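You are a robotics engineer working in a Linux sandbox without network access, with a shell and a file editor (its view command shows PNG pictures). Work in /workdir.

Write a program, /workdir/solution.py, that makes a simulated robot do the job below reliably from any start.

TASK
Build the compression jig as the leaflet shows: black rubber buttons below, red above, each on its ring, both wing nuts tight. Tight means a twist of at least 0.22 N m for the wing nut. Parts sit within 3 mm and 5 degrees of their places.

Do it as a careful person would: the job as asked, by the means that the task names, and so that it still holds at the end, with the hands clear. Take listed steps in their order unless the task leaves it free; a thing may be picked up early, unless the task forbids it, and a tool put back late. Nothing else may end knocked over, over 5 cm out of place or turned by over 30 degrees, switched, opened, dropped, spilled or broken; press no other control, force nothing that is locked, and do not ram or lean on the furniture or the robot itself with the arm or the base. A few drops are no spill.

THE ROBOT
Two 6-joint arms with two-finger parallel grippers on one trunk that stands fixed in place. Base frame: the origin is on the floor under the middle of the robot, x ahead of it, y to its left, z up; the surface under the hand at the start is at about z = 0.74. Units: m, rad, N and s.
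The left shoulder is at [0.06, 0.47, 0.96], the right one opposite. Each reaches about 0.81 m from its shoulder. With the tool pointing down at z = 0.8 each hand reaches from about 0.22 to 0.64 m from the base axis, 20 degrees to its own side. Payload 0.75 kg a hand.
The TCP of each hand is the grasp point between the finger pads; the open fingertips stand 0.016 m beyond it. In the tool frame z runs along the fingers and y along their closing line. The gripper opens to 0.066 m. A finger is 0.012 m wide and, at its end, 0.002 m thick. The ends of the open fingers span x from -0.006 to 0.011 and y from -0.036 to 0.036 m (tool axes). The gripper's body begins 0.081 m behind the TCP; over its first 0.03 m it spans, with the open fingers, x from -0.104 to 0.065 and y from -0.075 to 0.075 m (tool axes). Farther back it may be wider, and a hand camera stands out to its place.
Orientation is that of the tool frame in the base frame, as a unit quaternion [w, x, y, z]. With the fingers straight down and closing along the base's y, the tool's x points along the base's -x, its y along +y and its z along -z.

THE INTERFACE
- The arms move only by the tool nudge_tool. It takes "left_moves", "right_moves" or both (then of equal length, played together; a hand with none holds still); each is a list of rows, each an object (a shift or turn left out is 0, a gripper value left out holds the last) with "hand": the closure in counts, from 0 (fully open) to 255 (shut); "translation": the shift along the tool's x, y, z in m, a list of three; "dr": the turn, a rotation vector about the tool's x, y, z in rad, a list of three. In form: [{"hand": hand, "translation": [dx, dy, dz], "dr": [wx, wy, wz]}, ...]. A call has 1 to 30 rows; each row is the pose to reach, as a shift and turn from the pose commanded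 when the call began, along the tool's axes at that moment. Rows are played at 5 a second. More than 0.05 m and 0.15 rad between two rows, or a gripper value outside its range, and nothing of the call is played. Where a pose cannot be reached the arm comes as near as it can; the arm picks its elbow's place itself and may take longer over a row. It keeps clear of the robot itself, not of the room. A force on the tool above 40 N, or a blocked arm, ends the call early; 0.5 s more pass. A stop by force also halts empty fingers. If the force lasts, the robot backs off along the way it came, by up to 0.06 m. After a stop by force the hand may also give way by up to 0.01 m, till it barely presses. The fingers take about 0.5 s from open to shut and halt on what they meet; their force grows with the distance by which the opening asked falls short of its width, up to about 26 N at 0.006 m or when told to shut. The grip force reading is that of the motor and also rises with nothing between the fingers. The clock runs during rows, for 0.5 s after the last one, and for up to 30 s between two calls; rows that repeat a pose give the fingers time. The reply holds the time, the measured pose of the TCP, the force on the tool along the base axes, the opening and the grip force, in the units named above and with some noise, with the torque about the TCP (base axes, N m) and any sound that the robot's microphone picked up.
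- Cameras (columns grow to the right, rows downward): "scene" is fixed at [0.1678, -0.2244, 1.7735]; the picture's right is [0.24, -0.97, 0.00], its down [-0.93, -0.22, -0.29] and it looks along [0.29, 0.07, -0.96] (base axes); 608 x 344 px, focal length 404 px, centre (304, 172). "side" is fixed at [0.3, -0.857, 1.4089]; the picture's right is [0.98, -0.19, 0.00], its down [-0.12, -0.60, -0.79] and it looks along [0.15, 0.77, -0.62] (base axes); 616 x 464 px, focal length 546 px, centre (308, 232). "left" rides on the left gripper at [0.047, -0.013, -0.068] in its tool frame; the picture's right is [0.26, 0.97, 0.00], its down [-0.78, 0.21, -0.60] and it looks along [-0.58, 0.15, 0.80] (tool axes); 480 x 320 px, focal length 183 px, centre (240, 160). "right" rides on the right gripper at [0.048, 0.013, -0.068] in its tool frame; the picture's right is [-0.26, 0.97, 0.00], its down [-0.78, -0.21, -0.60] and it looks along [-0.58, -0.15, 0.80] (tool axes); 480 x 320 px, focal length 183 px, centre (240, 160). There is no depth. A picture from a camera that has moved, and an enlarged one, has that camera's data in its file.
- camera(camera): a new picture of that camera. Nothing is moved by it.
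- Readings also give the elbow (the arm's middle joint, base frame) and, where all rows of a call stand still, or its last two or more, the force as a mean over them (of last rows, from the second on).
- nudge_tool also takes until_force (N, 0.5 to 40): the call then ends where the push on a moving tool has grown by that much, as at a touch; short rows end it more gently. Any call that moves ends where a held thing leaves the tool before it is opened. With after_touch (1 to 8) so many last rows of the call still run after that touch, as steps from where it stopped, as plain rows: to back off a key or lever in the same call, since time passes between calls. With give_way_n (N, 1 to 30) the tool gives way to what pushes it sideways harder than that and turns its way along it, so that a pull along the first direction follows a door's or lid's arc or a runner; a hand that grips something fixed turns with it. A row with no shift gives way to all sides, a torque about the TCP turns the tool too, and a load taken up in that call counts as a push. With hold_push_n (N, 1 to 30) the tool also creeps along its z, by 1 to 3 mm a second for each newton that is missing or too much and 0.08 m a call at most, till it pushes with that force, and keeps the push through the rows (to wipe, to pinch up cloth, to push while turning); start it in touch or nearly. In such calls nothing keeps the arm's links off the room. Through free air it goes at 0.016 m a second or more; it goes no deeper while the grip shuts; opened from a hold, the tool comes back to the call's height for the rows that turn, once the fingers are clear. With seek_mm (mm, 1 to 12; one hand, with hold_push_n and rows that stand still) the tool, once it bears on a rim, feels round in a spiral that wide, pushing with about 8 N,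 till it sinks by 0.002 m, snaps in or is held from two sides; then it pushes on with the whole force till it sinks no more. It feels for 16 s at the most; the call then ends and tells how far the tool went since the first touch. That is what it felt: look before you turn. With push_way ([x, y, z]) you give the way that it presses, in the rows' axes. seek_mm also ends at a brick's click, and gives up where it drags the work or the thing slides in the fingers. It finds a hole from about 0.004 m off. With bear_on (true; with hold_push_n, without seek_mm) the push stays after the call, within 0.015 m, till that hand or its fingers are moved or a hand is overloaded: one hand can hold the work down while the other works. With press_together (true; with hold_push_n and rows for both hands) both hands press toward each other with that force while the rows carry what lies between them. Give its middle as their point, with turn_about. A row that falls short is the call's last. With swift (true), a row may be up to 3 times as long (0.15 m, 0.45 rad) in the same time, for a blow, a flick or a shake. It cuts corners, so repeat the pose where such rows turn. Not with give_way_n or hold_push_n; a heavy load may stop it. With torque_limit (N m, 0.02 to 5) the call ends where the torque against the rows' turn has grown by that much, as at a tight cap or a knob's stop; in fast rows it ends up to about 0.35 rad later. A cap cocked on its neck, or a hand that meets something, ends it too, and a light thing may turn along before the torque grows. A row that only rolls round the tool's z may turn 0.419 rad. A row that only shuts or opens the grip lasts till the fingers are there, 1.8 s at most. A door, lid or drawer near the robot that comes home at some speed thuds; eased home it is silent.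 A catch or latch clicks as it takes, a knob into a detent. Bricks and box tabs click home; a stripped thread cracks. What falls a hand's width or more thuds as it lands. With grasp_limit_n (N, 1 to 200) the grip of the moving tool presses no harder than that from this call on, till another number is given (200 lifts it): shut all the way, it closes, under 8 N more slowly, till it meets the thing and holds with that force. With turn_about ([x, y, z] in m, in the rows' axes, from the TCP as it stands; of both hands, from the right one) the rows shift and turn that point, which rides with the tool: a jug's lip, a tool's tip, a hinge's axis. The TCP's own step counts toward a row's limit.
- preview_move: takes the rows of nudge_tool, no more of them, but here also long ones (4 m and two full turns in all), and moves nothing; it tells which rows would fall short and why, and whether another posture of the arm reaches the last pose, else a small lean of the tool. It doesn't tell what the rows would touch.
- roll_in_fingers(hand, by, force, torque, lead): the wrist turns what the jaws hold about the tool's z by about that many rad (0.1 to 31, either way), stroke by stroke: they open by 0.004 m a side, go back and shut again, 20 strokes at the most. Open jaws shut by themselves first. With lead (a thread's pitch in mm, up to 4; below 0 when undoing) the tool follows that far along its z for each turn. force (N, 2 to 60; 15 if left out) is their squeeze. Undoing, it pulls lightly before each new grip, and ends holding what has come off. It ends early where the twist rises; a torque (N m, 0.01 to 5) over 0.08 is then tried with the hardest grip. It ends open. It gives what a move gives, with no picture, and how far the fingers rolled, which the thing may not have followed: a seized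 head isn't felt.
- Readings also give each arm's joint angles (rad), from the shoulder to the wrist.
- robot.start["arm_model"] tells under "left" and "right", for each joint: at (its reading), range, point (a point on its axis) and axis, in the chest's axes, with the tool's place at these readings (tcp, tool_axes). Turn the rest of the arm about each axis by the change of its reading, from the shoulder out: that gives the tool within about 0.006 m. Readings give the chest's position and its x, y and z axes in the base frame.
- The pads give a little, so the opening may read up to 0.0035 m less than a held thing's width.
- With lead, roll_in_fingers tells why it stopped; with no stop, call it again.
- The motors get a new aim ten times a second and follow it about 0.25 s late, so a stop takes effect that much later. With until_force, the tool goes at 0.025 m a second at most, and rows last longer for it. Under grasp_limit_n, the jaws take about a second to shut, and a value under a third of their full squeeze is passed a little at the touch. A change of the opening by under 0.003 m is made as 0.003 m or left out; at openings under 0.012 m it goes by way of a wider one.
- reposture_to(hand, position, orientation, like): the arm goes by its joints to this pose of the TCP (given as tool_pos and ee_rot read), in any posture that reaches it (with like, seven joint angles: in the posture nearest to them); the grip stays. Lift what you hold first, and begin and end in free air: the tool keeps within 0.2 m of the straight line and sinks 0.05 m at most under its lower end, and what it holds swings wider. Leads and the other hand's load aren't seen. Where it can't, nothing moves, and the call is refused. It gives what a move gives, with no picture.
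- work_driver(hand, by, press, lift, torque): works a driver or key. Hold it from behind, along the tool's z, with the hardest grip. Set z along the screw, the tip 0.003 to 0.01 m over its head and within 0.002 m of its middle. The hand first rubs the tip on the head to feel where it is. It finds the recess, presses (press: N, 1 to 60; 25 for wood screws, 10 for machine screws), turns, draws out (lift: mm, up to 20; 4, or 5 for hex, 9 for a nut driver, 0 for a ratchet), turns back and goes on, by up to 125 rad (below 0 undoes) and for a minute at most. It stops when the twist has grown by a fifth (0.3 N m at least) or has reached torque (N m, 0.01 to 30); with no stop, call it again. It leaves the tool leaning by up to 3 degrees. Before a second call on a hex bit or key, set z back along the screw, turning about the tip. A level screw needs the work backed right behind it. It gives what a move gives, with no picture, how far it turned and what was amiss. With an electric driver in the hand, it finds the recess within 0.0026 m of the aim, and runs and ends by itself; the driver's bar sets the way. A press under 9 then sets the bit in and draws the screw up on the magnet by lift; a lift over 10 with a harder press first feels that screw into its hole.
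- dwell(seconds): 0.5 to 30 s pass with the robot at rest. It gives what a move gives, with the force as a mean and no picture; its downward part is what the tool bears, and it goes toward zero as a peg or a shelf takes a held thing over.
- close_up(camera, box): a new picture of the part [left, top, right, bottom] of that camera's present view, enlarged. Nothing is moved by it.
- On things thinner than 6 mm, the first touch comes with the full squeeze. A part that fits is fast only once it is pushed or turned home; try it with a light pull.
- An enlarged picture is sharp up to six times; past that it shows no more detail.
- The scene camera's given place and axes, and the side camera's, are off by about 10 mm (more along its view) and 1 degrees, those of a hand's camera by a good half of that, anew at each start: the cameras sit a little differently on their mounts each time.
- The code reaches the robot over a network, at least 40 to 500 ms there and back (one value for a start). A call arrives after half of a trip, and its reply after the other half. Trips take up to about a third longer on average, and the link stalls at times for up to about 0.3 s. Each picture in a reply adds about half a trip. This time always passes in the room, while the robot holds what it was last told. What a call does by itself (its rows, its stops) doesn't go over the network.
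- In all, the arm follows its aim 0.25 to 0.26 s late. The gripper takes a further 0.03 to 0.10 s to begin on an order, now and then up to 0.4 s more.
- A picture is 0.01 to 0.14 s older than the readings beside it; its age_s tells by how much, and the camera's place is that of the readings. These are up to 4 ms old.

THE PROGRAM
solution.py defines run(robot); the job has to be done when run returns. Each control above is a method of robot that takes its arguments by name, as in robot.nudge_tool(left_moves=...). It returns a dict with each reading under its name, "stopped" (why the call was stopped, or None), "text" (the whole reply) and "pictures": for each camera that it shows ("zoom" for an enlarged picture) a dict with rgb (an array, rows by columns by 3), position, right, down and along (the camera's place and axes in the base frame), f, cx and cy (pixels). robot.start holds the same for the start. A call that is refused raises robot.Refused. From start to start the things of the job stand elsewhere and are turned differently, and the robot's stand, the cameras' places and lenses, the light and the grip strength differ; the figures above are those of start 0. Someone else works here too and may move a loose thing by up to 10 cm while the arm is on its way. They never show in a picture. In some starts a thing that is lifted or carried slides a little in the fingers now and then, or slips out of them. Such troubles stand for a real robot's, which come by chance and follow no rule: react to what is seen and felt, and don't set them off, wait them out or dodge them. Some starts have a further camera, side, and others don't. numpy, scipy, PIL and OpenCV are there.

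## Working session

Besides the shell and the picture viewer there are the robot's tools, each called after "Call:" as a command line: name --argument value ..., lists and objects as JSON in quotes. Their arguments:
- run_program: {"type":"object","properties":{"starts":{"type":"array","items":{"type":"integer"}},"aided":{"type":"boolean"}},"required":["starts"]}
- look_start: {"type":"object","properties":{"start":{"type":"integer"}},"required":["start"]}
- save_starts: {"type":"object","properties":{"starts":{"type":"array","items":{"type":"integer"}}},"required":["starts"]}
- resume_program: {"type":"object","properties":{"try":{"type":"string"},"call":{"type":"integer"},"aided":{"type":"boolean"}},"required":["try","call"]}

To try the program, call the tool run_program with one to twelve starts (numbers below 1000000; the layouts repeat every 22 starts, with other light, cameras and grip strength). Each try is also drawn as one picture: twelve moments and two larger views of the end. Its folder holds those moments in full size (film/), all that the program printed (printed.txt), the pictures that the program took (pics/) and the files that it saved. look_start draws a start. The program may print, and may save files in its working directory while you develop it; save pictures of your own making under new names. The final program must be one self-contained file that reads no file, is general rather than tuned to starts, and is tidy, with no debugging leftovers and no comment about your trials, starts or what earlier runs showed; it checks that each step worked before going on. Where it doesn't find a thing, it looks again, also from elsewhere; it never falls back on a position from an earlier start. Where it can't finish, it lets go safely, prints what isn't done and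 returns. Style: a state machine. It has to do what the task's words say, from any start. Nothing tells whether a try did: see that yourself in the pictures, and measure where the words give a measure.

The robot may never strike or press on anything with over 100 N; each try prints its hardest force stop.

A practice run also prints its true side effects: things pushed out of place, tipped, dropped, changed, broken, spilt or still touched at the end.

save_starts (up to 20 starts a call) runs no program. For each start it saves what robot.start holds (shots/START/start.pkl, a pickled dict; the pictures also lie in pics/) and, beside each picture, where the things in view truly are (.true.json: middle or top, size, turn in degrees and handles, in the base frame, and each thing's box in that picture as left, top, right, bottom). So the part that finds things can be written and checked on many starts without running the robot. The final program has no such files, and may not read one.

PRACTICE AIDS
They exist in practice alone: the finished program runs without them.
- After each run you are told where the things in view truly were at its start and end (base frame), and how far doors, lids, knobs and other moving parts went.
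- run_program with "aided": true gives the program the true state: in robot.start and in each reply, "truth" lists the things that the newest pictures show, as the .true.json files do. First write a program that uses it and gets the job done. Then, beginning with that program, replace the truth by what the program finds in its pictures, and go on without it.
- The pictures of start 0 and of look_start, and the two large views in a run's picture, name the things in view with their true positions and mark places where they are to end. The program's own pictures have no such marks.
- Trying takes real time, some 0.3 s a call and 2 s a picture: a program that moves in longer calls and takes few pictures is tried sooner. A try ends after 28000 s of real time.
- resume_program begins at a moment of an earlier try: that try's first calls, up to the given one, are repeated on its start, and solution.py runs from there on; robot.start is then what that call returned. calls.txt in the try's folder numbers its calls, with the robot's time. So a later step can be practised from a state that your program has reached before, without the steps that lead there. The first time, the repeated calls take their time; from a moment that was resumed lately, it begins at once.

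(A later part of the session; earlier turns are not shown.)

View /workdir/runs/053_start518/film.png

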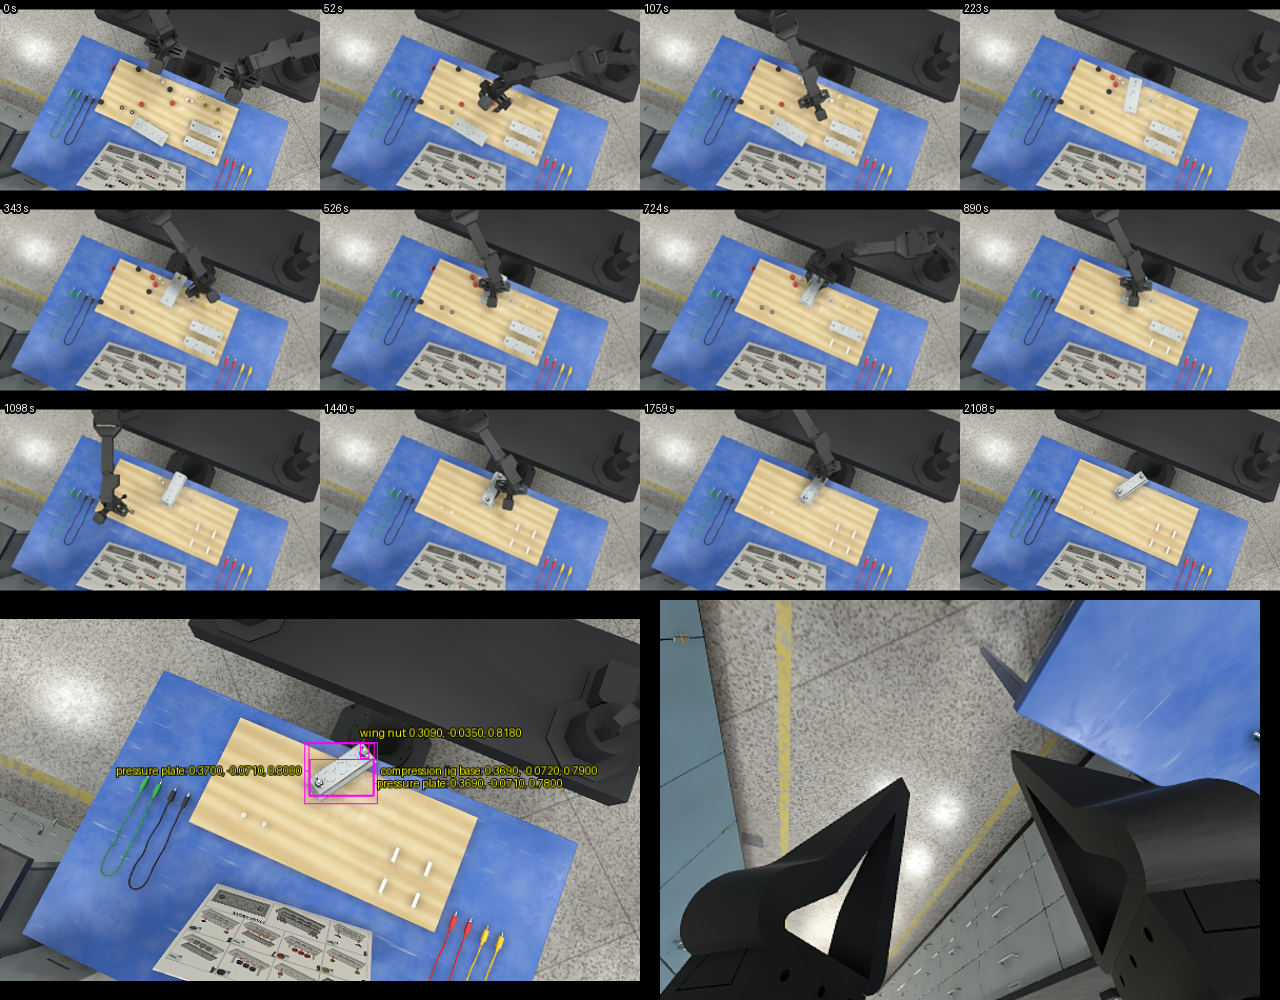

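```bash
cd /workdir && cmp solution.py clean_v3.py && echo identical && python3 -m py_compile solution.py && echo compiles && wc -l solution.py
```

```text
identical
compiles
2471 solution.py
```

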